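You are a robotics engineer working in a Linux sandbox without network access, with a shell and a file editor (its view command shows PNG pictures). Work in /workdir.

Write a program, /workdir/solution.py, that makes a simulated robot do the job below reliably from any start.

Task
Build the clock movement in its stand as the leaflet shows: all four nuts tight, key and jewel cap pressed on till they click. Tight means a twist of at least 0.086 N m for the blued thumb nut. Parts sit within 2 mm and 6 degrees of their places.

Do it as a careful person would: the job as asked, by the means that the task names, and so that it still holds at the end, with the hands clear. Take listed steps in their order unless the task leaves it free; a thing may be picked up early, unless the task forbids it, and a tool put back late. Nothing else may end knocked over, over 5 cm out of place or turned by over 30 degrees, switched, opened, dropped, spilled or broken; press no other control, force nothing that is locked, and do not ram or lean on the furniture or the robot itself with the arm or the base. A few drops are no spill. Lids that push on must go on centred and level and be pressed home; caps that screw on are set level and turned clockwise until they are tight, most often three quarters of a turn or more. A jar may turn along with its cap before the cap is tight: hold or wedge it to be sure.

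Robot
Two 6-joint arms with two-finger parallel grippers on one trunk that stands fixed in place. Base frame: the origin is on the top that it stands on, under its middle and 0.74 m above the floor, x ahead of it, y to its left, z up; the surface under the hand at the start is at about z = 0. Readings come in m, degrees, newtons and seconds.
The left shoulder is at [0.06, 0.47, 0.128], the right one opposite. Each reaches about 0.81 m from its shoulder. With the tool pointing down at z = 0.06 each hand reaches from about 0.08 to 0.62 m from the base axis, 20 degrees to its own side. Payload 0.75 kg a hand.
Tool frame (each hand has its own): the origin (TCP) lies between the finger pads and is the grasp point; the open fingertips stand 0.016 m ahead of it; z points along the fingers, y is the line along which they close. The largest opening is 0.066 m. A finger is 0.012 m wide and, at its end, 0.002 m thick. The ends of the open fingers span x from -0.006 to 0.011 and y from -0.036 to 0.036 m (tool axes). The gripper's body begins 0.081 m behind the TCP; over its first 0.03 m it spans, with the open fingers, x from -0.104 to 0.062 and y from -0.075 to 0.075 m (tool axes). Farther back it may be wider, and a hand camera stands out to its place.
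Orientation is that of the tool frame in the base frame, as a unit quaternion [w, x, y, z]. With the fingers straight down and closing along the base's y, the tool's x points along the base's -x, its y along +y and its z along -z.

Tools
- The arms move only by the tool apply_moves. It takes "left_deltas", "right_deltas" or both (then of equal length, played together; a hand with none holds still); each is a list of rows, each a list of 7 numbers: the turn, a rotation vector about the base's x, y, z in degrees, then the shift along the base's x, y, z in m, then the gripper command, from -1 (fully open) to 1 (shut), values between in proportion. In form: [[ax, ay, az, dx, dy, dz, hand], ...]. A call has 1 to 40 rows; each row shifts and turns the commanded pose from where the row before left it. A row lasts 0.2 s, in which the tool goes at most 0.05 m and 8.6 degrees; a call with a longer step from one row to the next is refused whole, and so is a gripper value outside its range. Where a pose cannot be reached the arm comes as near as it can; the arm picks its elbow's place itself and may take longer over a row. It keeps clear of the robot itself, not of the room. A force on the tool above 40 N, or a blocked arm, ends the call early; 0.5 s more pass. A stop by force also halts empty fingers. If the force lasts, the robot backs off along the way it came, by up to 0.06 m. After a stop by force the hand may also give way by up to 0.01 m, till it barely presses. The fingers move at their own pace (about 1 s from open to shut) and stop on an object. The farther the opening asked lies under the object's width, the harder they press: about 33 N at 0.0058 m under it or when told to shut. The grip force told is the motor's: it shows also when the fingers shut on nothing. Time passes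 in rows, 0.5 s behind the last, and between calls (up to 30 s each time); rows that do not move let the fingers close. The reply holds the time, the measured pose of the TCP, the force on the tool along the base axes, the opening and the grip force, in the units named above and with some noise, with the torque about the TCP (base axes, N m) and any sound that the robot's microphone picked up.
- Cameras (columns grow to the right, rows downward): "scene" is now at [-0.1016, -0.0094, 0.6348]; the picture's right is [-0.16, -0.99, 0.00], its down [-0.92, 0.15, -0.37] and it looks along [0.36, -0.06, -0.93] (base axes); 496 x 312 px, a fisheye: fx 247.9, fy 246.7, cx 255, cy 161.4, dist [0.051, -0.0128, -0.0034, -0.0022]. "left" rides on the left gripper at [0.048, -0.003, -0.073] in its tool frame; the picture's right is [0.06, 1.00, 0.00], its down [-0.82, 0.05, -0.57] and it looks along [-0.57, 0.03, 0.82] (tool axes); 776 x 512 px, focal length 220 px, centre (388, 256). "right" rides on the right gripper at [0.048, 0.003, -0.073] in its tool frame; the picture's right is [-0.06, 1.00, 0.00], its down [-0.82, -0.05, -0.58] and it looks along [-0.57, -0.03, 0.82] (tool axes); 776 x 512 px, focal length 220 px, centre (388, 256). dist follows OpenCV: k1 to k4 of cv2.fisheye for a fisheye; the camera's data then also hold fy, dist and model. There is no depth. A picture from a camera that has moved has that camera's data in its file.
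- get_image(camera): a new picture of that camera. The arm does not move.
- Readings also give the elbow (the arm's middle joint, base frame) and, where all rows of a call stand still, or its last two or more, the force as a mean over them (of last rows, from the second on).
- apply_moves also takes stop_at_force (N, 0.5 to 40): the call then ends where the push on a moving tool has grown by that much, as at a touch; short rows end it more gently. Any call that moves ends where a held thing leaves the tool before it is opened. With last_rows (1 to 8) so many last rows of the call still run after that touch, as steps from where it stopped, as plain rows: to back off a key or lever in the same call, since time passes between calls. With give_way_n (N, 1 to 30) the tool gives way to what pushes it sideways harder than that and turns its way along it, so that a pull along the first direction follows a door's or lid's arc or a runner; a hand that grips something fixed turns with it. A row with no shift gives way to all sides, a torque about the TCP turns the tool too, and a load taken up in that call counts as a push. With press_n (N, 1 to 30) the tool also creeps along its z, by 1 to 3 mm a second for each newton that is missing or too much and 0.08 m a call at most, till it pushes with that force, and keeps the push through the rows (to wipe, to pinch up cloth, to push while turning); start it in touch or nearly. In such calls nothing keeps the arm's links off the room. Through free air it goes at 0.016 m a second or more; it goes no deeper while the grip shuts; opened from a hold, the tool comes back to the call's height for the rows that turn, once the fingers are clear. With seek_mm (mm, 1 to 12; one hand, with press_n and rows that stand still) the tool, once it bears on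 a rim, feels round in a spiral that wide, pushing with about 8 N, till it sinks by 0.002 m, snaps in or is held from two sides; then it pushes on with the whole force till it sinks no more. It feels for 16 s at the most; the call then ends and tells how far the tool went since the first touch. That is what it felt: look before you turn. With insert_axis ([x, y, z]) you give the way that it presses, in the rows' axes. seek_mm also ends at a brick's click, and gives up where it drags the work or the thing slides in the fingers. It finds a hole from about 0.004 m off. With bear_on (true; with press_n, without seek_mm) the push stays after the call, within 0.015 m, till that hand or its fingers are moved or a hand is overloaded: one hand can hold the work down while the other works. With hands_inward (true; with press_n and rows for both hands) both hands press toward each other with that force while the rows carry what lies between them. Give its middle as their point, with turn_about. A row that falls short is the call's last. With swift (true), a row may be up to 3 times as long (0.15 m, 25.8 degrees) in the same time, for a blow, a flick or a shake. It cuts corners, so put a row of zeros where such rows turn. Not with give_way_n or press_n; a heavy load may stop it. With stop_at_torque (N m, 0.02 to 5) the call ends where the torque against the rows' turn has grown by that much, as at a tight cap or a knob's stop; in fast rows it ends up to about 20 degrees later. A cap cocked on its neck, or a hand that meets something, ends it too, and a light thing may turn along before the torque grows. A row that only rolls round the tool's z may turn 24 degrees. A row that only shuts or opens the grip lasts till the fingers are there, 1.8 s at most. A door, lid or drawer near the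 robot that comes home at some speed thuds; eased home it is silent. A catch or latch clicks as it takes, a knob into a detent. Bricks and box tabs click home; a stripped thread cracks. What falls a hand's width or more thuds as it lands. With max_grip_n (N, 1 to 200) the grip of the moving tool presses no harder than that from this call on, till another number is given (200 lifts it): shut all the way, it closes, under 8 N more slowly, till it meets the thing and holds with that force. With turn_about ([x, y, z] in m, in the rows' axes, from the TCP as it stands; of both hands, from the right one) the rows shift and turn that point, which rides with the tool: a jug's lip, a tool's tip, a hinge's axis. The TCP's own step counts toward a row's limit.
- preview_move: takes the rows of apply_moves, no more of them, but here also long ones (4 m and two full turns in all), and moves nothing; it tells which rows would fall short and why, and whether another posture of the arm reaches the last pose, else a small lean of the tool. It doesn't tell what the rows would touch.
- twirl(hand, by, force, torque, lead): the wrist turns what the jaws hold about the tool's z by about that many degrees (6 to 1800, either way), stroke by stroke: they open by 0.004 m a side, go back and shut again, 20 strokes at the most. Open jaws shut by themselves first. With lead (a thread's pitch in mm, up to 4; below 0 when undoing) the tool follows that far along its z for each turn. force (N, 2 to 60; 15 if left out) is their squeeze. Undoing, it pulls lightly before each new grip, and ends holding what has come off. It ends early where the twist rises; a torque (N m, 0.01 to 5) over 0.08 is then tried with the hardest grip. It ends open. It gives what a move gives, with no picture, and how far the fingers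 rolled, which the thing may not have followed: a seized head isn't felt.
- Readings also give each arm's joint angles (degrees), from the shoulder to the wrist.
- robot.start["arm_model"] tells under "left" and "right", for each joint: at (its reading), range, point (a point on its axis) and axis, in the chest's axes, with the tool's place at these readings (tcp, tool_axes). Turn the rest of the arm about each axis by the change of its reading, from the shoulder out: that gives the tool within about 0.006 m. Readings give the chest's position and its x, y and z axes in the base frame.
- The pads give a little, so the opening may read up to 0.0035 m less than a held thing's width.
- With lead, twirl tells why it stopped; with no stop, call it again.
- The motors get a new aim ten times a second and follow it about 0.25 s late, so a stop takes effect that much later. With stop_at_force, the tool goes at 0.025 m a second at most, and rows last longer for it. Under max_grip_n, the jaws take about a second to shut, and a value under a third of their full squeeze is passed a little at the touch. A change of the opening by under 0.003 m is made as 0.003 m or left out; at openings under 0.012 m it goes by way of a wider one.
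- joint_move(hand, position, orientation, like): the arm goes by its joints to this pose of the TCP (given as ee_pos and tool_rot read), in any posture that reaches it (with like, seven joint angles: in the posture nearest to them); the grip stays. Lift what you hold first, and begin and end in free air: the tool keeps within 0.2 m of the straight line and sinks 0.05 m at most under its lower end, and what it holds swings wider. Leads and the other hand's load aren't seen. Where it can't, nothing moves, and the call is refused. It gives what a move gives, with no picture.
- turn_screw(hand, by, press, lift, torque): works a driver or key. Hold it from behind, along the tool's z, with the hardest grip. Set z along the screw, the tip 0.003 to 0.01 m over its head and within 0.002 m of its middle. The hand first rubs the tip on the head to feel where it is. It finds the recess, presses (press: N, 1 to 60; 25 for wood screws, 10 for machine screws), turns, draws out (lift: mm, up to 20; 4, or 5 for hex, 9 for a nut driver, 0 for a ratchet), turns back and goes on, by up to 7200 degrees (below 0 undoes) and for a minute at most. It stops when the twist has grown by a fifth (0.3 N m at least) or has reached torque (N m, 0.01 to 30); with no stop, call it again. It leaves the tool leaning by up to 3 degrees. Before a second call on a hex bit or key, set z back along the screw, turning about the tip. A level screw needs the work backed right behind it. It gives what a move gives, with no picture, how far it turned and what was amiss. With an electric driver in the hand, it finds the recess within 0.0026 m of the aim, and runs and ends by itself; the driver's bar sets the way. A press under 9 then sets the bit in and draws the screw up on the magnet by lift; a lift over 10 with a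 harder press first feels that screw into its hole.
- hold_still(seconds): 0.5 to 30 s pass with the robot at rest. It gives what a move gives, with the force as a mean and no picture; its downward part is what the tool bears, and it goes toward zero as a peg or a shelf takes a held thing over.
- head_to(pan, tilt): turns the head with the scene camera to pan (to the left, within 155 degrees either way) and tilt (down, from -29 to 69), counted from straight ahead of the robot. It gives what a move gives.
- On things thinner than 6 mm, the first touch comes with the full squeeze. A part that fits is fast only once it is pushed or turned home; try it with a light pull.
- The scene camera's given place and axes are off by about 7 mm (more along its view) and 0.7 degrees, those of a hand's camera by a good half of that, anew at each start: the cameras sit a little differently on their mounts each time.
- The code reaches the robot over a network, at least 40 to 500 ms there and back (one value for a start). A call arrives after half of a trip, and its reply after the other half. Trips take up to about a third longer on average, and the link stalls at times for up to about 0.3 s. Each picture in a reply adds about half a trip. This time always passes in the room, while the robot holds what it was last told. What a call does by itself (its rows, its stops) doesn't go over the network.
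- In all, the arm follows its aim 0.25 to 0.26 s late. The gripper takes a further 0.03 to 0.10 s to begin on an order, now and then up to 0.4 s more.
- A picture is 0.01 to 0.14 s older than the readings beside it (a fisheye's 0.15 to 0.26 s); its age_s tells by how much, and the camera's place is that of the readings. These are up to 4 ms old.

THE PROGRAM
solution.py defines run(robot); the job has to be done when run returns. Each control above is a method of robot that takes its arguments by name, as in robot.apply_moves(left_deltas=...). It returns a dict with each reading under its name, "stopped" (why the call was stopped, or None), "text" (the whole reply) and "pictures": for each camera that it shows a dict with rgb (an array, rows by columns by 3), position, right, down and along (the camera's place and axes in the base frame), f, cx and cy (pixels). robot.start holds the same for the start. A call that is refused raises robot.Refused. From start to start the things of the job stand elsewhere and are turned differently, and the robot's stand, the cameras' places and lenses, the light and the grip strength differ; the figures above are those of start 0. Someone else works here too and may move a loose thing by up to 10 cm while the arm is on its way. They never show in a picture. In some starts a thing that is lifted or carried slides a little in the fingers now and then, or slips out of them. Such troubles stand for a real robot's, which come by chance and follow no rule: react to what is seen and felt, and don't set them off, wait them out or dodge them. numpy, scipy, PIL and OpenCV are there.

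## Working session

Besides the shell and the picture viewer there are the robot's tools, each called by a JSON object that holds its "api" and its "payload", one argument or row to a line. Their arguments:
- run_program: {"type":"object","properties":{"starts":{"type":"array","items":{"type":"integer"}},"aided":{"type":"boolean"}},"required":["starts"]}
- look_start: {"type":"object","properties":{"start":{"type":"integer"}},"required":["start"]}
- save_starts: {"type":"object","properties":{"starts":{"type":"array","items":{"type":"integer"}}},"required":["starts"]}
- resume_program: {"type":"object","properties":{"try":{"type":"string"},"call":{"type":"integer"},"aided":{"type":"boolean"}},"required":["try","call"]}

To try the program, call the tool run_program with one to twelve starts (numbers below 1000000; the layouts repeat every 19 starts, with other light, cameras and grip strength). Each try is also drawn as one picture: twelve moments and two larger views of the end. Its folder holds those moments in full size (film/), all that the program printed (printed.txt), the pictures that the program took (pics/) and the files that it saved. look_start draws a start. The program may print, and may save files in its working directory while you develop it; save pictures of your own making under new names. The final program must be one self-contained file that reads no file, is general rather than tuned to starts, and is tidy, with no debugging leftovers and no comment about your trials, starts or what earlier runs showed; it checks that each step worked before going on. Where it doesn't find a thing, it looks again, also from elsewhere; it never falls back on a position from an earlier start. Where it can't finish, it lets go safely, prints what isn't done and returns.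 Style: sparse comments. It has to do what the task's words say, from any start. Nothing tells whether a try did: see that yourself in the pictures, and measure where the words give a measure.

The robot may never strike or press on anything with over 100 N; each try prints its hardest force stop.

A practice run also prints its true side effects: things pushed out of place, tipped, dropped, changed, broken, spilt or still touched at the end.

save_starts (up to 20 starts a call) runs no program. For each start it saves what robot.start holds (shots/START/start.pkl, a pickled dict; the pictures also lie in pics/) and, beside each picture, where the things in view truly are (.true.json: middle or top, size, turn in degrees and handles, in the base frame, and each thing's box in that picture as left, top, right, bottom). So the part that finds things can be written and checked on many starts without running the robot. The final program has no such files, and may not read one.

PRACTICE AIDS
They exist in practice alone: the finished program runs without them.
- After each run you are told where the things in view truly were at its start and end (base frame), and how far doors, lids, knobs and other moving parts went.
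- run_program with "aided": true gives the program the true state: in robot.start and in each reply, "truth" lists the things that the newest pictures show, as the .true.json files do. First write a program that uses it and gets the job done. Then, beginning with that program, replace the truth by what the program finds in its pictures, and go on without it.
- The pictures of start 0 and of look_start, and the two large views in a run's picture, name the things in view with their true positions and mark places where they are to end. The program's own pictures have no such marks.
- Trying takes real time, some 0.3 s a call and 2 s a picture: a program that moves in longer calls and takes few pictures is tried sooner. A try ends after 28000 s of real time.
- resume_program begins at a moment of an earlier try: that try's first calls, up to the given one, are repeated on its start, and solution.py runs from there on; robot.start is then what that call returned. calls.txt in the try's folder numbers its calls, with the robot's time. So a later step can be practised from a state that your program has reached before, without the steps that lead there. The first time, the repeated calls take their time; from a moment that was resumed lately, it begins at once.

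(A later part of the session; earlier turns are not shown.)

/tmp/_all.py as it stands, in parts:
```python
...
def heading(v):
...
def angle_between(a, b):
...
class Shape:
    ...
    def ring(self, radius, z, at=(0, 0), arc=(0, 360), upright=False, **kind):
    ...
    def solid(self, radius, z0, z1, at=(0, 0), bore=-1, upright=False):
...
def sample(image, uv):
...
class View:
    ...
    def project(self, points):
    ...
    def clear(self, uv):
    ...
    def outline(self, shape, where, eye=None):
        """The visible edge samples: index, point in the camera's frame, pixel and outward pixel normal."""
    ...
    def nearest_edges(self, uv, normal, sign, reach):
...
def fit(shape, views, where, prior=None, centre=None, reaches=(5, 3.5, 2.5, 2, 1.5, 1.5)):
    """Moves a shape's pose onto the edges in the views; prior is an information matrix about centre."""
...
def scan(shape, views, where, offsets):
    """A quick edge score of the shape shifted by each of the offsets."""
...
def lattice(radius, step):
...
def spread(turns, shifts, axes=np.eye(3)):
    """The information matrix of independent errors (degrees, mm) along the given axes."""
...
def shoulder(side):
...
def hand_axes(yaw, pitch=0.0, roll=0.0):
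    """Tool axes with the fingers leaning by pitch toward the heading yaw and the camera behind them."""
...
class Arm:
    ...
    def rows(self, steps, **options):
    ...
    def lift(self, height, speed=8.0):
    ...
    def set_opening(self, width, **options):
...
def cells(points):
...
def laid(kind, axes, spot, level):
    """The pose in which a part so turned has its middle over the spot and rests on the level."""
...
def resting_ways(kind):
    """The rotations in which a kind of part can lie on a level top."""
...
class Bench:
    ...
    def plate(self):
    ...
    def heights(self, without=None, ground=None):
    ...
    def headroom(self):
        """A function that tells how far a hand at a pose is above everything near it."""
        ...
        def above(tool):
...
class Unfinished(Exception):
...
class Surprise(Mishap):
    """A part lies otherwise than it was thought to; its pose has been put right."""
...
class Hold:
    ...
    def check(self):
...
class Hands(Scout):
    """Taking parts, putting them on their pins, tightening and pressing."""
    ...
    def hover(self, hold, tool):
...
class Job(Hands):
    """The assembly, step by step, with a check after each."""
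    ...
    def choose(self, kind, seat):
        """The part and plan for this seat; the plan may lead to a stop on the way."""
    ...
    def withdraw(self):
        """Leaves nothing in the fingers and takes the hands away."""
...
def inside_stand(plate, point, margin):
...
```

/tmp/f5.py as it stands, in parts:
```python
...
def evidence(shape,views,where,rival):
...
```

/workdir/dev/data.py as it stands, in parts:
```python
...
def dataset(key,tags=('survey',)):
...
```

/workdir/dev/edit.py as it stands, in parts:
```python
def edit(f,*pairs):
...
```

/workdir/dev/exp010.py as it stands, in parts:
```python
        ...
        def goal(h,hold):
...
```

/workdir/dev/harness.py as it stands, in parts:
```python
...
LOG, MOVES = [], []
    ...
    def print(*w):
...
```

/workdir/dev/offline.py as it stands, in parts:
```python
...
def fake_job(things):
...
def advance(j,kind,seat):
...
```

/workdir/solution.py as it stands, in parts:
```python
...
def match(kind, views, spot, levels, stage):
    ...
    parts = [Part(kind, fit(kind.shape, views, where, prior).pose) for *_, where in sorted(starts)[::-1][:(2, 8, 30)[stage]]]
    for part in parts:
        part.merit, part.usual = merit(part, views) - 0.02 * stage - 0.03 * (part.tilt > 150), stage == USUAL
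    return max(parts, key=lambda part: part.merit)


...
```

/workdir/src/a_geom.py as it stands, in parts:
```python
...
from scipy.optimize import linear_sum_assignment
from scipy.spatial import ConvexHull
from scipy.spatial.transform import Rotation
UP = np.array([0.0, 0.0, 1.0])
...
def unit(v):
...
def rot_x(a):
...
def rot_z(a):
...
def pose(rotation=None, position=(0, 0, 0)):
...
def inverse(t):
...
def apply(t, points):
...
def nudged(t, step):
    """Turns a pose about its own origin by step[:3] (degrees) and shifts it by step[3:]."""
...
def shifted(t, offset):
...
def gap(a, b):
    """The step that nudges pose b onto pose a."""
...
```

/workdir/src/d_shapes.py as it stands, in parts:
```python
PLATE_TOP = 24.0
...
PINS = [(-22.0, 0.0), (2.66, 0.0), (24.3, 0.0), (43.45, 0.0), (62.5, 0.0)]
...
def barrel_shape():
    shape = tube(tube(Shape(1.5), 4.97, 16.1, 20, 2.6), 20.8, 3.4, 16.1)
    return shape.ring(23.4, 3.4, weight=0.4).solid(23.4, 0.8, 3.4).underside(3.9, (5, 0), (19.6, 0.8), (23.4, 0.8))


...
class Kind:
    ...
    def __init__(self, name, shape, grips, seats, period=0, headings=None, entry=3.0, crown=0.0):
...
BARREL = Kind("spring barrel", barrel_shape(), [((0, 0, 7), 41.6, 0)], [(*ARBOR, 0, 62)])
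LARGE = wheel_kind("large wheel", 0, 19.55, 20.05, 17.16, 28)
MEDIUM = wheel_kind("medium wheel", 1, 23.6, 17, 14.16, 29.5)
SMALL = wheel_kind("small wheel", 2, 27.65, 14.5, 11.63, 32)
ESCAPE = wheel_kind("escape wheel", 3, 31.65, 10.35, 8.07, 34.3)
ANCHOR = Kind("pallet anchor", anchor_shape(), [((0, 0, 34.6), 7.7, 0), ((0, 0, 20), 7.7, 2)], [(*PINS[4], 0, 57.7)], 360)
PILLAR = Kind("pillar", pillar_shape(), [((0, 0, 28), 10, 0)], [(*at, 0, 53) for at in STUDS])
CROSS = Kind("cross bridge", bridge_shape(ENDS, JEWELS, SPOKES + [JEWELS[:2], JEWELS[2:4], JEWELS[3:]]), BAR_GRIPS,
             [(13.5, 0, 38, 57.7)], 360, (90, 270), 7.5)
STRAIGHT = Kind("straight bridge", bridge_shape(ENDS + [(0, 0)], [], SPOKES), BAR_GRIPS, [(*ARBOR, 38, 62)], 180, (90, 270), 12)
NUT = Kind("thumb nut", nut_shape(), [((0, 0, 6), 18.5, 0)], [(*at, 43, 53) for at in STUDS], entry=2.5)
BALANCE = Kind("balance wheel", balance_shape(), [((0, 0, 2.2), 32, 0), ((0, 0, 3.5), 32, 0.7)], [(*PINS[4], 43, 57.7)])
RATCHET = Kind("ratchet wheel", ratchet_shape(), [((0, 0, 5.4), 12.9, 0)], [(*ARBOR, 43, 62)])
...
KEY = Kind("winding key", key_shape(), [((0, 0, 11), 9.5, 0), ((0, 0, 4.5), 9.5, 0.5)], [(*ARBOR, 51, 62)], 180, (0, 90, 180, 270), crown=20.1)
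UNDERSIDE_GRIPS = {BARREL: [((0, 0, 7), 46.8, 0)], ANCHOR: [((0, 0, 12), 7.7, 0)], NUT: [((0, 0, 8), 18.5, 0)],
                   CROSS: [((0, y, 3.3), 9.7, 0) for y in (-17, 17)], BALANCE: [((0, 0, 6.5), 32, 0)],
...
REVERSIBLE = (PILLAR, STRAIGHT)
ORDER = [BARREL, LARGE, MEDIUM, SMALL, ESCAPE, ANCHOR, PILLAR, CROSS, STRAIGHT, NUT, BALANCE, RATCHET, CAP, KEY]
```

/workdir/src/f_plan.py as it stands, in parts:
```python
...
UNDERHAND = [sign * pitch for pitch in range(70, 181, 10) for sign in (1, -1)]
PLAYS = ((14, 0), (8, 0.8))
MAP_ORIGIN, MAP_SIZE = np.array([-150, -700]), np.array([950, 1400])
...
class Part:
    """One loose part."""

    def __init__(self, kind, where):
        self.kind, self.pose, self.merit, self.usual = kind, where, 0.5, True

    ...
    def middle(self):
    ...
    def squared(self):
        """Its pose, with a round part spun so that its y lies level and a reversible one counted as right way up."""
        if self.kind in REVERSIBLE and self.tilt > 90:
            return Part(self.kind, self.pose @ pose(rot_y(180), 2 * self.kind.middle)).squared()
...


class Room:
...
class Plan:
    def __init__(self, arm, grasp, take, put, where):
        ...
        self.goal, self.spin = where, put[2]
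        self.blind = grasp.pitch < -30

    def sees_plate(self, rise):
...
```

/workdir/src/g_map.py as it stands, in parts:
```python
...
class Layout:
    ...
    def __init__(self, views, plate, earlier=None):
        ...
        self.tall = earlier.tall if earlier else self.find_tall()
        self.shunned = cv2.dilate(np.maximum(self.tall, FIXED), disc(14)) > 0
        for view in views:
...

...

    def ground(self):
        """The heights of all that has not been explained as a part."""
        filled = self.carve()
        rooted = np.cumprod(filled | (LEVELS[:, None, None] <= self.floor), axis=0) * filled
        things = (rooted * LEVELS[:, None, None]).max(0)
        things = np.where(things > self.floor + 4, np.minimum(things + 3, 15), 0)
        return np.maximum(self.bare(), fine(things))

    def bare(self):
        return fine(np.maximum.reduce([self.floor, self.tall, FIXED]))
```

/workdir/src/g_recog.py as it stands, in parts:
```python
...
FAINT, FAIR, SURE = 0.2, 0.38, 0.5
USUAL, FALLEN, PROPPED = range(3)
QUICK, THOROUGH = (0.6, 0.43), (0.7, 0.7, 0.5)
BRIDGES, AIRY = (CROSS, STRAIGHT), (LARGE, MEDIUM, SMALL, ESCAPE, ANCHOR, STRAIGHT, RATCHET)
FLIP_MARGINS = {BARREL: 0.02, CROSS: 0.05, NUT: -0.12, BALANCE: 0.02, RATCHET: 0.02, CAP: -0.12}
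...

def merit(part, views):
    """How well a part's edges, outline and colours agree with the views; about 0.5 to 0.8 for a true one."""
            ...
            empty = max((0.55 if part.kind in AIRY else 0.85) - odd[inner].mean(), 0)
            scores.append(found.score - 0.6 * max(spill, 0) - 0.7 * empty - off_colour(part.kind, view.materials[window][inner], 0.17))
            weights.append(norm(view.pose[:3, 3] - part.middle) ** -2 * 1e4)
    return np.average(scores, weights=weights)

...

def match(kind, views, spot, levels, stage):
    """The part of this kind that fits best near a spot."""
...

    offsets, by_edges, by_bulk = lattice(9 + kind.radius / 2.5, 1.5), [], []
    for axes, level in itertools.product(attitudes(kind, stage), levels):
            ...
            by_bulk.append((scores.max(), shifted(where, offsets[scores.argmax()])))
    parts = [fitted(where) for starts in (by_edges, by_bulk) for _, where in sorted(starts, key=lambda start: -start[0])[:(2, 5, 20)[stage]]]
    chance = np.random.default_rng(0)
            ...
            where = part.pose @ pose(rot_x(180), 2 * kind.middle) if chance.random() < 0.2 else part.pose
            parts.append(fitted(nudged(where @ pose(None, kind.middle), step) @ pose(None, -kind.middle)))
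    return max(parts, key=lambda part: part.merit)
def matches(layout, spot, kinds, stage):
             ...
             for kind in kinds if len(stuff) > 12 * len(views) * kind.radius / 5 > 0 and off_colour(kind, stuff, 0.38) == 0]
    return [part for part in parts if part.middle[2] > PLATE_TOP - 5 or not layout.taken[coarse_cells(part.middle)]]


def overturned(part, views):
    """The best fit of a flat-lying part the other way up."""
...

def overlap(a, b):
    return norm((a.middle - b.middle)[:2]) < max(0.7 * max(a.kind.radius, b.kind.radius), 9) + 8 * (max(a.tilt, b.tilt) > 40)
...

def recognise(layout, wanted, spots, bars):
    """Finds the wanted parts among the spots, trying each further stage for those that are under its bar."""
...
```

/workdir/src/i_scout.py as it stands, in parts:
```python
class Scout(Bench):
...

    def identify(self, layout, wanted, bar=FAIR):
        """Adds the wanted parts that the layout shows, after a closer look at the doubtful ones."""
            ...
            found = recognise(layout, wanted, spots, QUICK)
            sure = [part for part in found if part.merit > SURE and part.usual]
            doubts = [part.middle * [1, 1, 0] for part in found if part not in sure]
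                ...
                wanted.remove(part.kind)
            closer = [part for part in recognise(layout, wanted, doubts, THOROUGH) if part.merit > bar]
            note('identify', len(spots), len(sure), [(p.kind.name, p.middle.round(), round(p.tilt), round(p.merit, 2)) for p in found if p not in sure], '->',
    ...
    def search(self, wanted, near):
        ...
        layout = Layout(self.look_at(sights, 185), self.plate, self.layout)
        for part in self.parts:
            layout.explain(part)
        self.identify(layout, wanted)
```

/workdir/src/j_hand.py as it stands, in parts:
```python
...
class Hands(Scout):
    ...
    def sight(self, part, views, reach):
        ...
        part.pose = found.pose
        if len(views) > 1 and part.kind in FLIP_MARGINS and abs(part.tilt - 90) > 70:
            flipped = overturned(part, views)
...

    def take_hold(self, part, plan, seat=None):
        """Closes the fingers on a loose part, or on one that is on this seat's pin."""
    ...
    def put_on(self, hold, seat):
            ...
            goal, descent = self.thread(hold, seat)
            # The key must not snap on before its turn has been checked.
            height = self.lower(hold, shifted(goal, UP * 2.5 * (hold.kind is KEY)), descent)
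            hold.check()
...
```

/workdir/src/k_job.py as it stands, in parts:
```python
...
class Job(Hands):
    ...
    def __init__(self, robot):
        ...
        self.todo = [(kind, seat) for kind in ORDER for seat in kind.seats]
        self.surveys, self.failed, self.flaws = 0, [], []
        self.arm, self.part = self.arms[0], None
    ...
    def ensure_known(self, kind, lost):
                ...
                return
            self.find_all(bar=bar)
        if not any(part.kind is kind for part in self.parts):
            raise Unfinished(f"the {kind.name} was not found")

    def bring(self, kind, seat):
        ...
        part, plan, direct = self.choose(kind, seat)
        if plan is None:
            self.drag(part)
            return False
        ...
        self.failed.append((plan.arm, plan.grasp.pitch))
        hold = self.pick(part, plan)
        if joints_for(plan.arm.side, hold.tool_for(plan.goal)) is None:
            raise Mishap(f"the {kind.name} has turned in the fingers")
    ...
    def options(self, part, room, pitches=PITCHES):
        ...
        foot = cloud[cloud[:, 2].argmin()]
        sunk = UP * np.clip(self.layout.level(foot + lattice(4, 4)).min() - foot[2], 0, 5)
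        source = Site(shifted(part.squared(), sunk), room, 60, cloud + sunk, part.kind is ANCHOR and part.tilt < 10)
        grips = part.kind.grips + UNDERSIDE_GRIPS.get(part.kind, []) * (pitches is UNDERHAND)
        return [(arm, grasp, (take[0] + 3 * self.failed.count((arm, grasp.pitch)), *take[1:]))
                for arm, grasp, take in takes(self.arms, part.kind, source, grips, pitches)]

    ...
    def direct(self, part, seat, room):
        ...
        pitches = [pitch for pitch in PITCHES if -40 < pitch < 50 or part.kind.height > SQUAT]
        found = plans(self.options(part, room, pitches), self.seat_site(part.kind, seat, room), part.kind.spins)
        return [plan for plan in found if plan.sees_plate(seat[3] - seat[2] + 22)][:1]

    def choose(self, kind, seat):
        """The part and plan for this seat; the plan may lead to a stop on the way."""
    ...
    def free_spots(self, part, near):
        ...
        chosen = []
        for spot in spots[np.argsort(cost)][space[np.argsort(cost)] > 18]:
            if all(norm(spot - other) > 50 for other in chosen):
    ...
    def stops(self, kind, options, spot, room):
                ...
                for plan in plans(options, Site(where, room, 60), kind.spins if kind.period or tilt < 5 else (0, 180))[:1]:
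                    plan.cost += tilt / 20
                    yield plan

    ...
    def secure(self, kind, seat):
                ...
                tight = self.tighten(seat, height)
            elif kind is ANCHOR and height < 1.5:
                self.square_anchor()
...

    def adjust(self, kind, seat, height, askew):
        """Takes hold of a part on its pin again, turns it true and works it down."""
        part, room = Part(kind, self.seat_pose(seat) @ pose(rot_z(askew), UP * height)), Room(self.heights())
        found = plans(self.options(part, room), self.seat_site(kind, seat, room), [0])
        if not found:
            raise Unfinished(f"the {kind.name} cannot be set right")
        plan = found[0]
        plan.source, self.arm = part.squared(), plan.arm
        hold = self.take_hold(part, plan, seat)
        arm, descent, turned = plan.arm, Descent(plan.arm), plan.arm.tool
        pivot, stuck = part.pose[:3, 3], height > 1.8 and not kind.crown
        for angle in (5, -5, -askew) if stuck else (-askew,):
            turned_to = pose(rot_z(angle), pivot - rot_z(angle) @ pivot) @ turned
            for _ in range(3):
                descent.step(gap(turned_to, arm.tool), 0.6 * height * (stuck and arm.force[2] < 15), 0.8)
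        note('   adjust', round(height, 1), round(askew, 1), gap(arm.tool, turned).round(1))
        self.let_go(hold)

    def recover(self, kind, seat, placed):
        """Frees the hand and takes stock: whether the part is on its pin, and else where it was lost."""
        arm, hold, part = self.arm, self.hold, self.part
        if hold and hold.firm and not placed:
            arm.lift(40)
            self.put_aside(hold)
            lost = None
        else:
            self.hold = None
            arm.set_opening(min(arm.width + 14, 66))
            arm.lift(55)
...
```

```bash
cd /workdir/dev; cp -r ../src /tmp/src_0445; python - <<'E'
from edit import edit
edit('a_geom.py',("from scipy.spatial import ConvexHull","from scipy.spatial import ConvexHull, cKDTree"))
edit('d_shapes.py',
 ("""shape.ring(23.4, 3.4, weight=0.4).solid(23.4, 0.8, 3.4)""","""shape.ring(23.4, 3.4, weight=0.4).solid(23.4, 0.8, 3.4)"""),
 ("""[((0, 0, 34.6), 7.7, 0), ((0, 0, 20), 7.7, 2)], [(*PINS[4], 0, 57.7)], 360)""","""[((0, 0, z), 7.7, cost) for z, cost in ((34.6, 0), (20, 2), (13, 3), (6, 4))],
              [(*PINS[4], 0, 57.7)], 360)"""),
 (("UNDERSIDE_GRIPS = {","ORDER = ["),"""BRIDGES, WHEELS = (CROSS, STRAIGHT), (LARGE, MEDIUM, SMALL, ESCAPE)
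UNDERSIDE_GRIPS = {BARREL: [((0, 0, 7), 46.8, 0)], NUT: [((0, 0, 8), 18.5, 0)], BALANCE: [((0, 0, 6.5), 32, 0)],
                   RATCHET: [((0, 0, 4.5), 29, 0)], CAP: [((0, 0, 4.5), 11.5, 0)],
                   **dict.fromkeys(BRIDGES, [((0, y, 3.3), 9.7, 0) for y in (-17, 17)]),
                   **dict.fromkeys(WHEELS, [((0, 0, 8), 8, 0)])}
LOOSE = {ANCHOR: 15.0, KEY: 2.5}
"""),
 ("ORDER = [BARREL, LARGE, MEDIUM, SMALL, ESCAPE, ANCHOR, PILLAR, CROSS, STRAIGHT, NUT,","ORDER = [BARREL, *WHEELS, ANCHOR, PILLAR, *BRIDGES, NUT,"))
edit('f_plan.py',
 ("self.kind, self.pose, self.merit, self.usual = kind, where, 0.5, True","self.kind, self.pose, self.merit, self.usual, self.dropped = kind, where, 0.5, True, False"),
 ("""and a reversible one counted as right way up.\"\"\"
        if self.kind in REVERSIBLE and""","""and a pillar counted as right way up.\"\"\"
        if self.kind is PILLAR and"""),
 ("""        self.blind = grasp.pitch < -30
""","""        self.blind, self.short = grasp.pitch < -30, 0.0
"""))
edit('g_recog.py',
 (("BRIDGES, AIRY =","TINTS ="),"""AIRY = (*WHEELS, ANCHOR, STRAIGHT, RATCHET)
"""),
 ("""def merit(part, views):""",'''def jewel_vote(view, where):
    """1 if the end of the cap that shows is red just when it is its top, else -1; 0 if no end shows."""
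    facing = unit(apply(inverse(where), view.pose[:3, 3]) - CAP.middle)[2]
    uv = view.project(apply(where, lattice(1.5, 0.7) + UP * CAP.crown * (facing > 0)))
    red, green, _ = sample(view.rgb, uv).T + 8.0
    return np.sign(facing * ((red / green).max() - 1.5)) * (abs(facing) > 0.3 and view.clear(uv).all())


def merit(part, views):'''),
 ("""            scores.append(found.score - 0.6 * max(spill, 0) - 0.7 * empty - off_colour(part.kind, view.materials[window][inner], 0.17))
""","""            tint = off_colour(part.kind, view.materials[window][inner], 0.17) + 0.15 * (part.kind is CAP and jewel_vote(view, found.pose) < 0)
            scores.append(found.score - 0.6 * max(spill, 0) - 0.7 * empty - tint)
"""),
 ("""    return [part for part in parts if part.middle[2] > PLATE_TOP - 5 or not layout.taken[coarse_cells(part.middle)]]
""","""    for part in parts:
        part.merit -= 0.15 * layout.clutter[coarse_cells(part.cloud())].mean() + 0.03 * max(-4 - part.cloud()[:, 2].min(), 0)
    return [part for part in parts if part.middle[2] > PLATE_TOP - 5 or not layout.taken[coarse_cells(part.middle)]]
"""),
 (("def overturned(","def overlap("),'''def evidence(shape, views, where, rival):
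    """How clearly the views show those edges of a pose that its rival lacks."""
    total = count = 1e-6
    for view in views:
        keep, _, uv, normal, weight = view.outline(shape, where)
        others = view.outline(shape, rival)[2]
        if len(keep) and len(others):
            own = weight * (cKDTree(others).query(uv)[0] > 1.5)
            offset, clarity = view.nearest_edges(uv, normal, shape.rows[keep, 11], 1.5)
            total, count = total + (own * clarity * np.exp(-(offset / 0.8) ** 2)).sum(), count + own.sum()
    return total / count


def overturned(part, views):
    """The part's pose the other way up if the views speak for that, else None."""
    shape, offsets, fits = part.kind.shape, lattice(3.2, 0.8), []
    if part.kind is not CAP and (part.kind not in (BARREL, *BRIDGES, NUT, BALANCE, RATCHET) or abs(part.tilt - 90) < 50):
        return None
    for rise in (-3, 0, 3):
        where = shifted(part.pose @ pose(rot_x(180), 2 * part.kind.middle), UP * rise)
        fits.append(fit(shape, views, shifted(where, offsets[scan(shape, views, where, offsets).argmax()]), spread((1, 1, 4), (10, 10, 2))))
    flipped = max(fits, key=lambda found: found.score).pose
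    if part.kind is CAP:
        lead = sum(jewel_vote(view, part.pose) for view in views)
    else:
        # Undersides have fainter edges, and only a dropped part is likely to show one.
        lead = evidence(shape, views, part.pose, flipped) - evidence(shape, views, flipped, part.pose)
        lead -= (0.15 if part.dropped or part.tilt > 90 else -0.05) * np.sign(90 - part.tilt)
    note('   lead', round(lead, 2))
    return flipped if lead < 0 else None


'''))
edit('g_map.py',
 ("""        self.shunned = cv2""","""        self.clutter = earlier.clutter if earlier else 0 * self.floor
        self.shunned = cv2"""),
 (("    def ground(self):","    def bare("),'''    def ground(self):
        """The heights of all that has not been explained as a part, which counts as clutter from now on."""
        filled = self.carve()
        rooted = np.cumprod(filled | (LEVELS[:, None, None] <= self.floor), axis=0) * filled
        things = (rooted * LEVELS[:, None, None]).max(0)
        things = np.where(things > self.floor + 4, np.minimum(things + 3, 15), 0)
        self.clutter = cv2.dilate(np.uint8(things > 0), disc(8))
        return np.maximum(self.bare(), fine(things))

'''))
edit('i_scout.py',
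 ("def identify(self, layout, wanted, bar=FAIR):","def identify(self, layout, wanted, bar):"),
 ("recognise(layout, wanted, doubts, THOROUGH) if","recognise(layout, wanted, doubts, THOROUGH, [part for part in found if part not in sure]) if"),
 ("""        self.identify(layout, wanted)""","""        self.identify(layout, wanted, FAIR - 0.08)"""))
edit('g_recog.py',
 (("def recognise(",None),'''def recognise(layout, wanted, spots, bars, earlier=()):
    """Finds the wanted parts among the spots, trying each further stage for those that are under its bar."""
    candidates = [judged(layout, fitted(part.kind, best_views(layout.views, part.middle * [1, 1, 0]), part.pose, part.stage)) for part in earlier]
    for (stage, bar), spot in itertools.product(enumerate(bars), spots):
        sure = [part for part in assign(candidates, wanted) if part.merit > bar]
        kinds = [kind for kind in ORDER if wanted.count(kind) > sum(part.kind is kind for part in sure)]
        if kinds and not covers(sure, spot):
            candidates += matches(layout, spot, kinds, stage)
    return assign(candidates, wanted)
'''),
 (("def match(kind","    offsets, by_edges"),'''def fitted(kind, views, where, stage):
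    prior = spread((0.5, 0.5, 6), (5, 5, 1)) if stage == USUAL else spread(6, (5, 5, 2.5))
    part = Part(kind, fit(kind.shape, views, where, prior).pose, stage)
    part.merit = merit(part, views) - 0.02 * stage - 0.03 * (part.tilt > 150) - 0.03 * max(-4 - part.cloud()[:, 2].min(), 0)
    return part


def judged(layout, part):
    """The part, with less merit where other things lay before."""
    part.merit -= 0.15 * layout.clutter[coarse_cells(part.cloud())].mean()
    return part


def match(kind, views, spot, levels, stage):
    """The part of this kind that fits best near a spot."""
'''),
 ("parts = [fitted(where) for starts in (by_edges, by_bulk) for _, where in","parts = [fitted(kind, views, where, stage) for starts in (by_edges, by_bulk)\n             for _, where in"),
 ("parts.append(fitted(nudged(where @ pose(None, kind.middle), step) @ pose(None, -kind.middle)))","parts.append(fitted(kind, views, nudged(where @ pose(None, kind.middle), step) @ pose(None, -kind.middle), stage))"),
 ("""    for part in parts:
        part.merit -= 0.15 * layout.clutter[coarse_cells(part.cloud())].mean() + 0.03 * max(-4 - part.cloud()[:, 2].min(), 0)
    return [part for part in parts if""","""    return [judged(layout, part) for part in parts if"""),
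 ("USUAL, FALLEN, PROPPED = range(3)\n",""))
edit('f_plan.py',
 ("""    def __init__(self, kind, where):
        self.kind, self.pose, self.merit, self.usual, self.dropped = kind, where, 0.5, True, False""","""    def __init__(self, kind, where, stage=USUAL):
        self.kind, self.pose, self.stage, self.merit, self.dropped = kind, where, stage, 0.5, False"""),
 ("PLAYS = (","USUAL, FALLEN, PROPPED = range(3)\nPLAYS = ("))
edit('i_scout.py',("part.merit > SURE and part.usual]","part.merit > SURE and part.stage == USUAL]"),
 ("""        for part in self.parts:
            layout.explain(part)
        self.identify(layout, wanted, FAIR - 0.08)""","""        known = list(self.parts)
        for part in known:
            layout.explain(part)
        self.identify(layout, wanted, FAIR - 0.08)
        for part in self.parts:
            part.dropped |= part not in known"""))
edit('j_hand.py',
 (("        if len(views) > 1 and part.kind in FLIP","    def take_hold"),"""        flipped = overturned(part, views) if len(views) > 1 and not part.turned else None
        if flipped is not None:
            part.pose, part.turned = flipped, True
            raise Surprise(f"the {part.kind.name} lies the other way up")

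"""),
 ("""            # The key must not snap on before its turn has been checked.
            height = self.lower(hold, shifted(goal, UP * 2.5 * (hold.kind is KEY)), descent)""","""            # The key must not snap on before its turn has been checked.
            height = self.lower(hold, shifted(goal, UP * (LOOSE[KEY] if hold.kind is KEY else hold.plan.short)), descent)"""))
edit('f_plan.py',("self.kind, self.pose, self.stage, self.merit, self.dropped = kind, where, stage, 0.5, False","self.kind, self.pose, self.stage, self.merit = kind, where, stage, 0.5\n        self.dropped = self.turned = False"))
edit('k_job.py',
 ("self.surveys, self.failed, self.flaws = 0, [], []","self.surveys, self.misses, self.failed, self.flaws = 0, 0, [], []"),
 ("""        if plan is None:
            self.drag(part)""","""        if plan is None or self.misses > 3:
            self.misses = 0
            self.drag(part)"""),
 ("""        hold = self.pick(part, plan)
""","""        self.misses += 1
        hold = self.pick(part, plan)
        self.misses = 0
"""),
 ("""            self.find_all(bar=bar)
""","""            self.find_all(bar=bar)
            for part in self.parts:
                part.dropped = part.kind is kind and lost is not None
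"""),
 (".min() - foot[2], 0, 5)",".min() - foot[2] + 1.5 * (part.tilt > 30), 0, 5)"),
 (("        found = plans(self.options(part, room, pitches), self.seat_site","    def choose"),'''        kind, options = part.kind, self.options(part, room, pitches)
        found = plans(options, self.seat_site(kind, seat, room), kind.spins)
        if kind in LOOSE and all(plan.cost > AWKWARD for plan in found):
            # The pin holds it upright at any turn, which is put right afterwards.
            for plan in plans(options[:60], Site(shifted(self.seat_pose(seat), UP * LOOSE[kind]), room, 60), range(0, 360, 15)):
                plan.cost, plan.short = plan.cost + 4, LOOSE[kind]
                found.append(plan)
        return sorted((plan for plan in found if plan.sees_plate(seat[3] - seat[2] + 22 - plan.short)), key=lambda plan: plan.cost)[:1]

'''),
 ("""        return [(arm, grasp, (take[0] + 3 * self.failed.count((arm, grasp.pitch)), *take[1:]))
                for arm, grasp, take in takes(self.arms, part.kind, source, grips, pitches)]""",
  """        options = [(arm, grasp, (take[0] + 3 * self.failed.count((arm, grasp.pitch)), *take[1:]))
                   for arm, grasp, take in takes(self.arms, part.kind, source, grips, pitches)]
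        return sorted(options, key=lambda option: option[1].cost + option[2][0])"""),
 ("[space[np.argsort(cost)] > 18]","[space[np.argsort(cost)] > 3]"),
 ("plan.cost += tilt / 20\n","plan.cost += tilt / 20 + 6 * (kind is ANCHOR and tilt < 5)\n"),
 ("elif kind is ANCHOR and height < 1.5:","elif kind is ANCHOR and height < 1.5 and abs(askew) < 25:"),
 (("    def adjust(","    def recover"),'''    def adjust(self, kind, seat, height, askew):
        """Takes hold of a part on its pin again, turns it true and works it down."""
        part, room = Part(kind, self.seat_pose(seat) @ pose(rot_z(askew), UP * height)), Room(self.heights())
        angles, pivot = np.linspace(0, -askew, int(abs(askew) / 12) + 2), part.pose[:3, 3]

        def turned(tool, angle):
            return pose(rot_z(angle), pivot - rot_z(angle) @ pivot) @ tool

        found = [plan for plan in plans(self.options(part, room), self.seat_site(kind, seat, room), [0])
                 if all(strain(plan.arm, turned(part.pose @ plan.grasp.tool, angle), 20) is not None for angle in angles)]
        if not found:
            raise Unfinished(f"the {kind.name} cannot be set right")
        plan = found[0]
        plan.source, self.arm = part.squared(), plan.arm
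        hold = self.take_hold(part, plan, seat)
        arm, descent, start = plan.arm, Descent(plan.arm), plan.arm.tool
        stuck = height > 1.8 and kind not in LOOSE
        if kind is ANCHOR:
            arm.lift(max(LOOSE[kind] + 3 - height, 0))
        for angle in [5, -5] * stuck + [*angles[1:], -askew]:
            for _ in range(2):
                descent.step(gap(turned(start, angle), arm.tool), 0.6 * height * (stuck and arm.force[2] < 15), 0.8)
        note('   adjust', round(height, 1), round(askew, 1), plan.grasp.pitch, gap(arm.tool, turned(start, -askew)).round(1))
        if kind is ANCHOR:
            descent.reach(shifted(turned(start, -askew), UP * (3 - height)), 1.5, 1.5)
        self.let_go(hold)

'''))
E
cd ..; grep -n "REVERSIBLE\|FLIP_MARGINS\|\.usual" src/*.py dev/*.py | head; python dev/build.py dev; cat dev/chaos.py | head -50; cat dev/harness.py | head -70
```

```text
dev 2515 lines
    import os
    key = int(os.getcwd().split('start')[-1]); rng = np.random.default_rng(key)
    victims = [k for i, k in enumerate(ORDER) if (i + key) % 3 == 0]
    pick, install = Hands.pick, Job.install
    def pick2(s, part, plan):
        hold = pick(s, part, plan)
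        if part.kind in victims:
            victims.remove(part.kind); a = hold.arm
            a.go(a.raised(a.tool, rng.uniform(90, 150)))
            a.line(shifted(a.tool, unit((s.plate[:3, 3] - a.tool[:3, 3]) * [1, 1, 0]) * rng.uniform(0, 30)))
            note('CHAOS drop', part.kind.name, hold.where[:3, 3].round())
            a.set_opening(min(a.width + 8, 66)); a.set_opening(0); hold.check()
        return hold
    def install2(s, kind, seat):
        try: install(s, kind, seat)
        except Unfinished as e:
            print('SKIPPED', e); s.withdraw(); s.hold = None
    Hands.pick, Job.install = pick2, install2


import pickle, time, traceback
np.set_printoptions(precision=2, suppress=True, linewidth=200)
LOG, MOVES = [], []
_run = run


def run(robot):
    global note, print
    import builtins
    t = time.time(); out = open('notes.txt', 'w'); J = []
    def note(*w):
        builtins.print(f'[{round(time.time()-t)}s {len(LOG)}p {len(MOVES)}m]', *w, file=out, flush=True)
    def print(*w):
        builtins.print(*w); note('PRINT', *w)
    init = Job.__init__
    def patched(s, r):
        init(s, r); J.append(s)
    Job.__init__ = patched
    def look(s):
        b = J[0]; r = s.robot.get_image(camera=s.name); p = dict(r['pictures'][s.name])
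        v = s.adopt(View(p)); p['rgb'] = cv2.imencode('.png', p['rgb'][:400])[1]
        LOG.append(dict(tag='', arm=s.name, pic=p, truth=r.get('truth'), plate=b.plate.copy(), state={a.name: dict(q=a.q, read=a.read, width=a.width, errors=a.errors.copy()) for a in b.arms}))
        return v
    Arm.look = look
    call = Arm.call
    def call2(s, control, **k):
        call(s, control, **k)
        rows = np.array(k.get(s.name + '_deltas', [[0] * 7]))
        MOVES.append(dict(arm=s.name, pic=len(LOG), n=len(rows), step=rows.sum(0)[:6] * [1, 1, 1, 1e3, 1e3, 1e3], grip=s.grip, tool=s.tool, q=s.q, width=s.width, force=s.force, torque=s.torque, stopped=s.stopped))
        if s.stopped and 'twist' not in str(s.stopped) and 'torque' not in str(s.stopped): note('   STOPPED', s.name, str(s.stopped)[:90], s.tool[:3, 3].round(), s.force)
    Arm.call = call2
    follow = Hold.follow
    def follow2(s, view):
        LOG[-1].update(kind=s.kind.name, before=s.settled.copy()); follow(s, view); LOG[-1]['after'] = s.pose.copy()
    Hold.follow = follow2
    #EXTRA
    try: _run(robot)
    except Exception:
        note(traceback.format_exc()); builtins.print(traceback.format_exc()[-600:])
    finally:
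        j = J[0]; pickle.dump((j.calibration.held, j.ground.astype(np.float16)), open('state.pkl', 'wb'))
        pickle.dump((LOG, robot.start.get('truth')), open('log.pkl', 'wb')); pickle.dump(MOVES, open('moves.pkl', 'wb'))
        builtins.print('real', round(time.time() - t), 's', len(LOG), 'pics')
```

```bash
cd /workdir; cat /tmp/p1.py | head -40; cat dev/phys.py | head -30; cat dev/bench_match.py
```

```text
import sys;sys.path.insert(0,'/workdir/dev')
from offline import *
for n in map(int,sys.argv[1:]):
    j=fake_job(dataset(n)[1]);t=time.time();out=[]
    for kind,seat in j.todo:
        if any(p.kind is kind for p in j.parts):
          for _ in range(3):
            try: part,plan,direct=j.choose(kind,seat)
            except Unfinished as e: out.append('FAIL '+kind.name+str([p.middle.round() for p in j.parts if p.kind is kind]));j.parts.remove([p for p in j.parts if p.kind is kind][0]);break
            if direct:
                out.append(f'{kind.name[:5]} {plan.cost:.0f} y{plan.grasp.yaw*bool(kind.period)} p{plan.grasp.pitch}')
                j.parts.remove(part);break
            out.append(f'RELAY {kind.name} {plan.cost:.0f} t{angle_between(plan.goal[:3,2],UP):.0f}');part.pose=plan.goal
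        advance(j,kind,seat)
    print(n,j.plate[:2,3].round(),round(time.time()-t),'s',', '.join(out),flush=True)
from rig import *
NAMES={'spring barrel':BARREL,'large clock wheel':LARGE,'medium clock wheel':MEDIUM,'small clock wheel':SMALL,'escape wheel':ESCAPE,'pallet anchor':ANCHOR,'brass pillar':PILLAR,'cross bridge':CROSS,'straight bridge':STRAIGHT,'blued thumb nut':NUT,'balance wheel':BALANCE,'ratchet wheel':RATCHET,'jewel cap':CAP,'winding key':KEY}
def true_pose(t):
    k=NAMES[t['name']];c=np.array(t['centre'])*1000
    R=rot_z(t['yaw'])@rot_x(t['tilt'] if t['tilt']>3 else 0);mid=(k.cloud.min(0)+k.cloud.max(0))/2
    return pose(R,c-R@mid)
def true_parts(things): return [Part(NAMES[t['name']],true_pose(t)) for t in things if t['name'] in NAMES]
def true_ground(things):
    H=np.zeros(MAP_SIZE,np.float32)
    for t in things:
        c=np.array(t['centre'])*1000;s=np.array(t['size'])*500;T=pose(rot_z(t['yaw']),(c[0],c[1],0))
        if 'board' in t['name'] or 'rest' in t['name'] or 'leaflet' in t['name']:
            P=np.array([(x,y,0) for x in np.arange(-s[0],s[0],.7) for y in np.arange(-s[1],s[1],.7)])
            P[:,2]=8 if 'leaflet' not in t['name'] else 265*(1-np.abs(P[:,1])/s[1]);stamp(H,apply(T,P))
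    for c,r,h in (((0,0),45,600),((60,470),105,150),((60,-470),105,150)): stamp(H,lattice(r,1.)+[*c,h])
    return H
def calibrated(b,key):
    import os
    f=f'/workdir/dev/cal_{key}.pkl';C=b.calibration
    if os.path.exists(f):
        C.held=pickle.load(open(f,'rb'));C.plate=C.held[1];C.cover=C.held[2]
        for a in b.arms: a.errors=C.held[0][C.columns(a)].copy()
    else: b.calibrate();pickle.dump(C.held,open(f,'wb'))
SHOTS=[]
def shot(v,items,label='',size=390):
    SHOTS.append(draw(v,items,size=size,label=label))
def flush(name='shots'):
    for i in range(0,len(SHOTS),16): grid(SHOTS[i:i+16],4,f'{name}{i//16}.png')
def told(arm): return ' | '.join(l for l in arm.text.split('\n') if not l.startswith(('left','right','chest','head','time')))
def seated_fit(b,arm,kind,seat,spin=0):
import sys,re,glob;sys.path.insert(0,'/workdir/dev')
from load import *
import multiprocessing as mp
KN={k.name:k for k in ORDER}
def thaw(d):
    v=View.__new__(View);v.__dict__.update(d)
    for k in('rgb','blocked','materials'): setattr(v,k,cv2.imdecode(d[k],-1))
    n=v.blocked.size
    v.odd=np.unpackbits(d['odd'])[:n].reshape(v.blocked.shape)>0;v.trust=np.unpackbits(d['trust'])[:n].reshape(v.blocked.shape).astype(np.float16)
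    v.level=cv2.blur(cv2.transform(v.rgb,COLOUR_MIX[:1]),(7,7));return v
eps=[e for f in sorted(glob.glob('/tmp/episodes_*.pkl')) for e in pickle.load(open(f,'rb'))]
def one(e):
    cv2.setNumThreads(1);t=time.time();kind=KN[e['kind']];views=[thaw(d) for d in e['views']][:4];best=None
    for stage in (1,2):
        p=match(kind,views,e['spot'],e['floor'],stage)
        best=p if best is None or p.merit>best.merit else best
        if best.merit>.55: break
    d=best.middle-e['c'];dt=abs(best.tilt-e['tilt'])
    if kind is PILLAR: dt=min(dt,abs(180-best.tilt-e['tilt']))
    ok=norm(d[:2])<13 and abs(d[2])<7 and dt<14
    return e['name'],kind.name,e['tilt'],round(best.tilt),d.round(),round(best.merit,2),ok,time.time()-t
if __name__=='__main__':
    sel=[e for e in eps if re.search(sys.argv[1],e['kind']+e['name'])]
    cap={};sel=[e for e in sel if cap.__setitem__(e['kind'],cap.get(e['kind'],0)+1) or cap[e['kind']]<=int(sys.argv[2])]
    with mp.Pool(2) as pool: res=pool.map(one,sel,1)
    for k in KN:
        r=[x for x in res if x[1]==k]
        if r: print(k,f'{np.mean([x[7] for x in r]):.0f}s',' '.join(f'{x[5]:.2f}'[1:] for x in sorted(r,key=lambda x:x[5]) if x[6]),'| BAD',*[f'{x[0]} t{x[2]}>{x[3]} {x[4]} {x[5]};' for x in r if not x[6]])
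    print(sum(x[6] for x in res),'of',len(res))
```

```bash
cd /workdir; grep -n "def fake_job" -A22 dev/offline.py; grep -n "def advance" -A4 dev/offline.py; cat > /tmp/p5.py <<'E'
import sys;sys.path.insert(0,'/workdir/dev')
from offline import *
KN={k.name:k for k in ORDER}
kind=KN[sys.argv[1]];rng=np.random.default_rng(int(sys.argv[2]))
print([ (round(angle_between(w[:,2],UP)),w[2].round(2)) for w in resting_ways(kind)])
for rep in range(int(sys.argv[3])):
    n=int(rng.integers(19));j=fake_job(dataset(n)[1]);t=time.time();out=[]
    for k,seat in j.todo:
        if k is kind: break
        for p in j.parts:
            if p.kind is k: j.parts.remove(p);break
        advance(j,k,seat)
    old=[p for p in j.parts if p.kind is kind][0];j.parts=[p for p in j.parts if p.kind is not kind]
    ways=[w for w in resting_ways(kind) if w[2,2]<.9];i=rng.integers(len(ways));spot=old.middle*[1,1,0]+np.r_[rng.normal(size=2)*15,0]
    part=Part(kind,laid(kind,rot_z(rng.uniform(0,360))@ways[i],spot,j.ground[cells(spot)]));j.parts.append(part)
    for _ in range(3):
        part,plan,direct=j.choose(kind,seat)
        if plan is None: out.append('DRAG');break
        if direct: out.append(f'{plan.cost:.0f} z{plan.grasp.point[2]} p{plan.grasp.pitch} short{plan.short} spin{plan.spin}');break
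        out.append(f'RELAY {plan.cost:.0f} p{plan.grasp.pitch} t{angle_between(plan.goal[:3,2],UP):.0f}');part.pose=plan.goal
    print(n,'way',i,spot[:2].round(),round(time.time()-t),'s',', '.join(out),flush=True)
E
(OMP_NUM_THREADS=1 timeout 500 python -u /tmp/p5.py 'pallet anchor' 1 22 > /tmp/o1.txt 2>&1 &  OMP_NUM_THREADS=1 timeout 500 python -u /tmp/p5.py 'winding key' 1 16 > /tmp/o2.txt 2>&1; wait); cat /tmp/o1.txt /tmp/o2.txt
```

```text
11:def fake_job(things):
12-    j=Job(FakeRobot());p=[t for t in things if t['name']=='pillar plate'][0]
13-    j.calibration.plate=pose(rot_z(p['yaw']),(p['centre'][0]*1000,p['centre'][1]*1000,24))
14-    H=true_ground(things);H[fine(FIXED)>0]=0;H[H==150]=0;H[H==600]=0;j.ground=np.maximum(H,fine(FIXED));j.parts=true_parts(things);j.layout=type('L',(),dict(bare=lambda s:j.ground))();return j
15-def advance(j,kind,seat):
16-    j.works=np.vstack([j.works,kind.cloud+seat[:3]])
15:def advance(j,kind,seat):
16-    j.works=np.vstack([j.works,kind.cloud+seat[:3]])
[(90, array([-0.83, -0.55,  0.  ])), (90, array([-0.83,  0.55,  0.  ])), (90, array([-0.99,  0.13, -0.  ])), (90, array([-0.99, -0.13, -0.  ])), (70, array([0.94, 0.  , 0.34])), (69, array([-0.  , -0.93,  0.36])), (69, array([-0.  ,  0.93,  0.36])), (63, array([0.28, 0.85, 0.45])), (63, array([ 0.28, -0.85,  0.45])), (61, array([ 0.47, -0.74,  0.48])), (61, array([0.47, 0.74, 0.48])), (155, array([ 0.43,  0.  , -0.9 ])), (180, array([-0.,  0., -1.])), (162, array([ 0.26, -0.15, -0.95])), (162, array([ 0.26,  0.15, -0.95])), (158, array([ 0.02, -0.37, -0.93])), (158, array([ 0.02,  0.37, -0.93])), (0, array([-0.,  0.,  1.]))]
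Traceback (most recent call last):
  File "/tmp/p5.py", line 7, in <module>
    n=int(rng.integers(19));j=fake_job(dataset(n)[1]);t=time.time();out=[]
                                       ~~~~~~~^^^
  File "/workdir/dev/data.py", line 5, in dataset
    LOG,things=pickle.load(open(f'/workdir/runs/{SETS[key]}/log.pkl','rb'))
                                                 ~~~~^^^^^
KeyError: 8
[(90, array([-0., -1.,  0.])), (47, array([0.74, 0.  , 0.68])), (0, array([-0.,  0.,  1.])), (180, array([-0.,  0., -1.]))]
Traceback (most recent call last):
  File "/tmp/p5.py", line 7, in <module>
    n=int(rng.integers(19));j=fake_job(dataset(n)[1]);t=time.time();out=[]
                                       ~~~~~~~^^^
  File "/workdir/dev/data.py", line 5, in dataset
    LOG,things=pickle.load(open(f'/workdir/runs/{SETS[key]}/log.pkl','rb'))
                                                 ~~~~^^^^^
KeyError: 8
```

```bash
cd /workdir; sed -i 's/n=int(rng.integers(19));/n=list(SETS)[rng.integers(len(SETS))];/; s/^from offline import \*/from offline import *\nfrom data import SETS/; s/ways=\[w for w in resting_ways(kind) if w\[2,2\]<.9\]/ways=[w for w in resting_ways(kind) if -.5<w[2,2]<.9]/; s/^print(\[ (round.*$//' /tmp/p5.py; sed -i 's/bare=lambda s:j.ground))/bare=lambda s:j.ground,level=lambda s,p:np.minimum(j.ground[cells(p)],8)))/' dev/offline.py
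(OMP_NUM_THREADS=1 timeout 500 python -u /tmp/p5.py 'pallet anchor' 1 24 > /tmp/o1.txt 2>&1 &  OMP_NUM_THREADS=1 timeout 500 python -u /tmp/p5.py 'winding key' 1 16 > /tmp/o2.txt 2>&1; wait); cat /tmp/o1.txt /tmp/o2.txt
```

```text
22 way 5 [470. 328.] 0 s 6 z34.6 p-22 short0.0 spin0
9 way 3 [ 144. -157.] 4 s 14 z6.0 p-55 short15.0 spin195
30 way 6 [130. 261.] 8 s 9 z34.6 p-55 short15.0 spin150
31 way 3 [296. 163.] 10 s RELAY 13 p-90 t90, 11 z34.6 p-45 short15.0 spin300
33 way 1 [259. 328.] 10 s 11 z34.6 p-45 short15.0 spin0
6 way 8 [452. 122.] 1 s 6 z34.6 p32 short15.0 spin285
30 way 10 [ 97. 258.] 1 s 5 z34.6 p20 short15.0 spin120
30 way 1 [128. 292.] 7 s 22 z34.6 p-45 short15.0 spin0
22 way 8 [489. 333.] 1 s 6 z34.6 p32 short15.0 spin285
30 way 5 [100. 263.] 0 s 6 z34.6 p-22 short0.0 spin0
31 way 9 [288. 169.] 1 s 6 z34.6 p32 short15.0 spin270
23 way 5 [163.  97.] 13 s 8 z34.6 p-45 short15.0 spin315
23 way 9 [175. 101.] 13 s 7 z34.6 p-10 short0.0 spin0
23 way 8 [154. 109.] 13 s 9 z34.6 p-35 short15.0 spin255
30 way 9 [125. 242.] 0 s 4 z34.6 p20 short0.0 spin0
33 way 0 [268. 325.] 2 s RELAY 13 p90 t20, 2 z34.6 p10 short0.0 spin0
33 way 3 [256. 343.] 8 s RELAY 14 p90 t90, 12 z34.6 p-45 short15.0 spin30
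33 way 10 [267. 358.] 13 s 8 z34.6 p20 short15.0 spin180
31 way 4 [310. 174.] 11 s 6 z34.6 p32 short15.0 spin195
22 way 10 [436. 322.] 1 s 6 z34.6 p32 short15.0 spin135
21 way 2 [223. 238.] 6 s RELAY 18 p55 t0, 2 z34.6 p10 short0.0 spin0
21 way 0 [230. 252.] 4 s 12 z34.6 p-45 short15.0 spin300
31 way 3 [306. 183.] 9 s RELAY 13 p-90 t90, 11 z34.6 p-45 short15.0 spin300
23 way 0 [158. 112.] 5 s 14 z34.6 p-45 short15.0 spin15
22 way 1 [341. 240.] 0 s 2 z11.0 p32 short0.0 spin180
9 way 0 [446.   5.] 1 s 11 z4.5 p55 short0.0 spin180
30 way 1 [486. 214.] 0 s 2 z11.0 p32 short0.0 spin180
31 way 0 [118.  50.] 1 s RELAY 10 p-80 t90, 11 z4.5 p-62 short2.5 spin210
33 way 0 [148. 348.] 1 s RELAY 13 p-130 t90, 7 z4.5 p-62 short0.0 spin0
6 way 1 [122. 199.] 0 s 0 z11.0 p10 short0.0 spin180
30 way 1 [454. 211.] 0 s 1 z11.0 p20 short0.0 spin180
30 way 0 [485. 246.] 1 s RELAY 10 p-80 t90, 7 z4.5 p-62 short0.0 spin0
22 way 1 [360. 245.] 0 s 1 z11.0 p10 short0.0 spin180
30 way 1 [457. 217.] 0 s 0 z11.0 p10 short0.0 spin180
31 way 1 [110.  56.] 0 s 2 z11.0 p32 short0.0 spin180
23 way 1 [470. 162.] 0 s 1 z11.0 p20 short0.0 spin180
23 way 1 [482. 166.] 0 s 2 z11.0 p32 short0.0 spin180
23 way 1 [461. 174.] 0 s 2 z11.0 p32 short0.0 spin180
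30 way 1 [482. 195.] 0 s 4 z11.0 p-45 short0.0 spin180
33 way 0 [156. 345.] 0 s DRAG
```

```bash
cd /workdir; cat > dev/chaos2.py <<'E'
    import os
    key = int(os.getcwd().split('start')[-1]); rng = np.random.default_rng(key)
    pool = [NUT, RATCHET, CAP, BALANCE, CROSS, BARREL, KEY, STRAIGHT, WHEELS[key % 4]]
    victims = [ANCHOR] + [pool[(key * 3 + i) % 9] for i in range(3)]
    pick, install = Hands.pick, Job.install
    def pick2(s, part, plan):
        hold = pick(s, part, plan)
        if part.kind in victims:
            victims.remove(part.kind); a = hold.arm; above = s.headroom()
            if part.kind is NUT:
                for p in s.parts:
                    if p.kind is NUT: p.tilt_bias = 1
            for _ in range(600):
                spot = np.array([rng.uniform(150, s.plate[0, 3] + 40), -a.side * rng.uniform(20, 330), 0])
                tool = pose(hand_axes(heading(spot - shoulder(a.side)) + rng.uniform(-40, 40), rng.choice([-62, -50, 62, 75]) , rng.uniform(-30, 30)), spot + UP * rng.uniform(80, 115))
                if strain(a, tool) is not None and not inside_stand(s.plate, spot, 70) and above(tool) > 30 and s.heights()[cells(spot + lattice(40, 3))].max() < 9: break
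            s.hover(hold, tool)
            note('LAB drop', part.kind.name, hold.where[:3, 3].round(), round(angle_between(hold.where[:3, 2], UP)))
            a.set_opening(min(a.width + 12, 66)); a.set_opening(0); hold.check()
        return hold
    def install2(s, kind, seat):
        try: install(s, kind, seat)
        except Unfinished as e:
            print('SKIPPED', e, len(LOG)); s.withdraw(); s.hold = None
    def print2(*w, p=print):
        (note if str(w[0]).startswith('Trying') else p)(*w)
    print = print2
    Hands.pick, Job.install = pick2, install2
E
sed -i '/tilt_bias/d;/if part.kind is NUT:/d;/for p in s.parts:$/d' dev/chaos2.py; python dev/build.py chaos2
```

```text
chaos2 2540 lines
```

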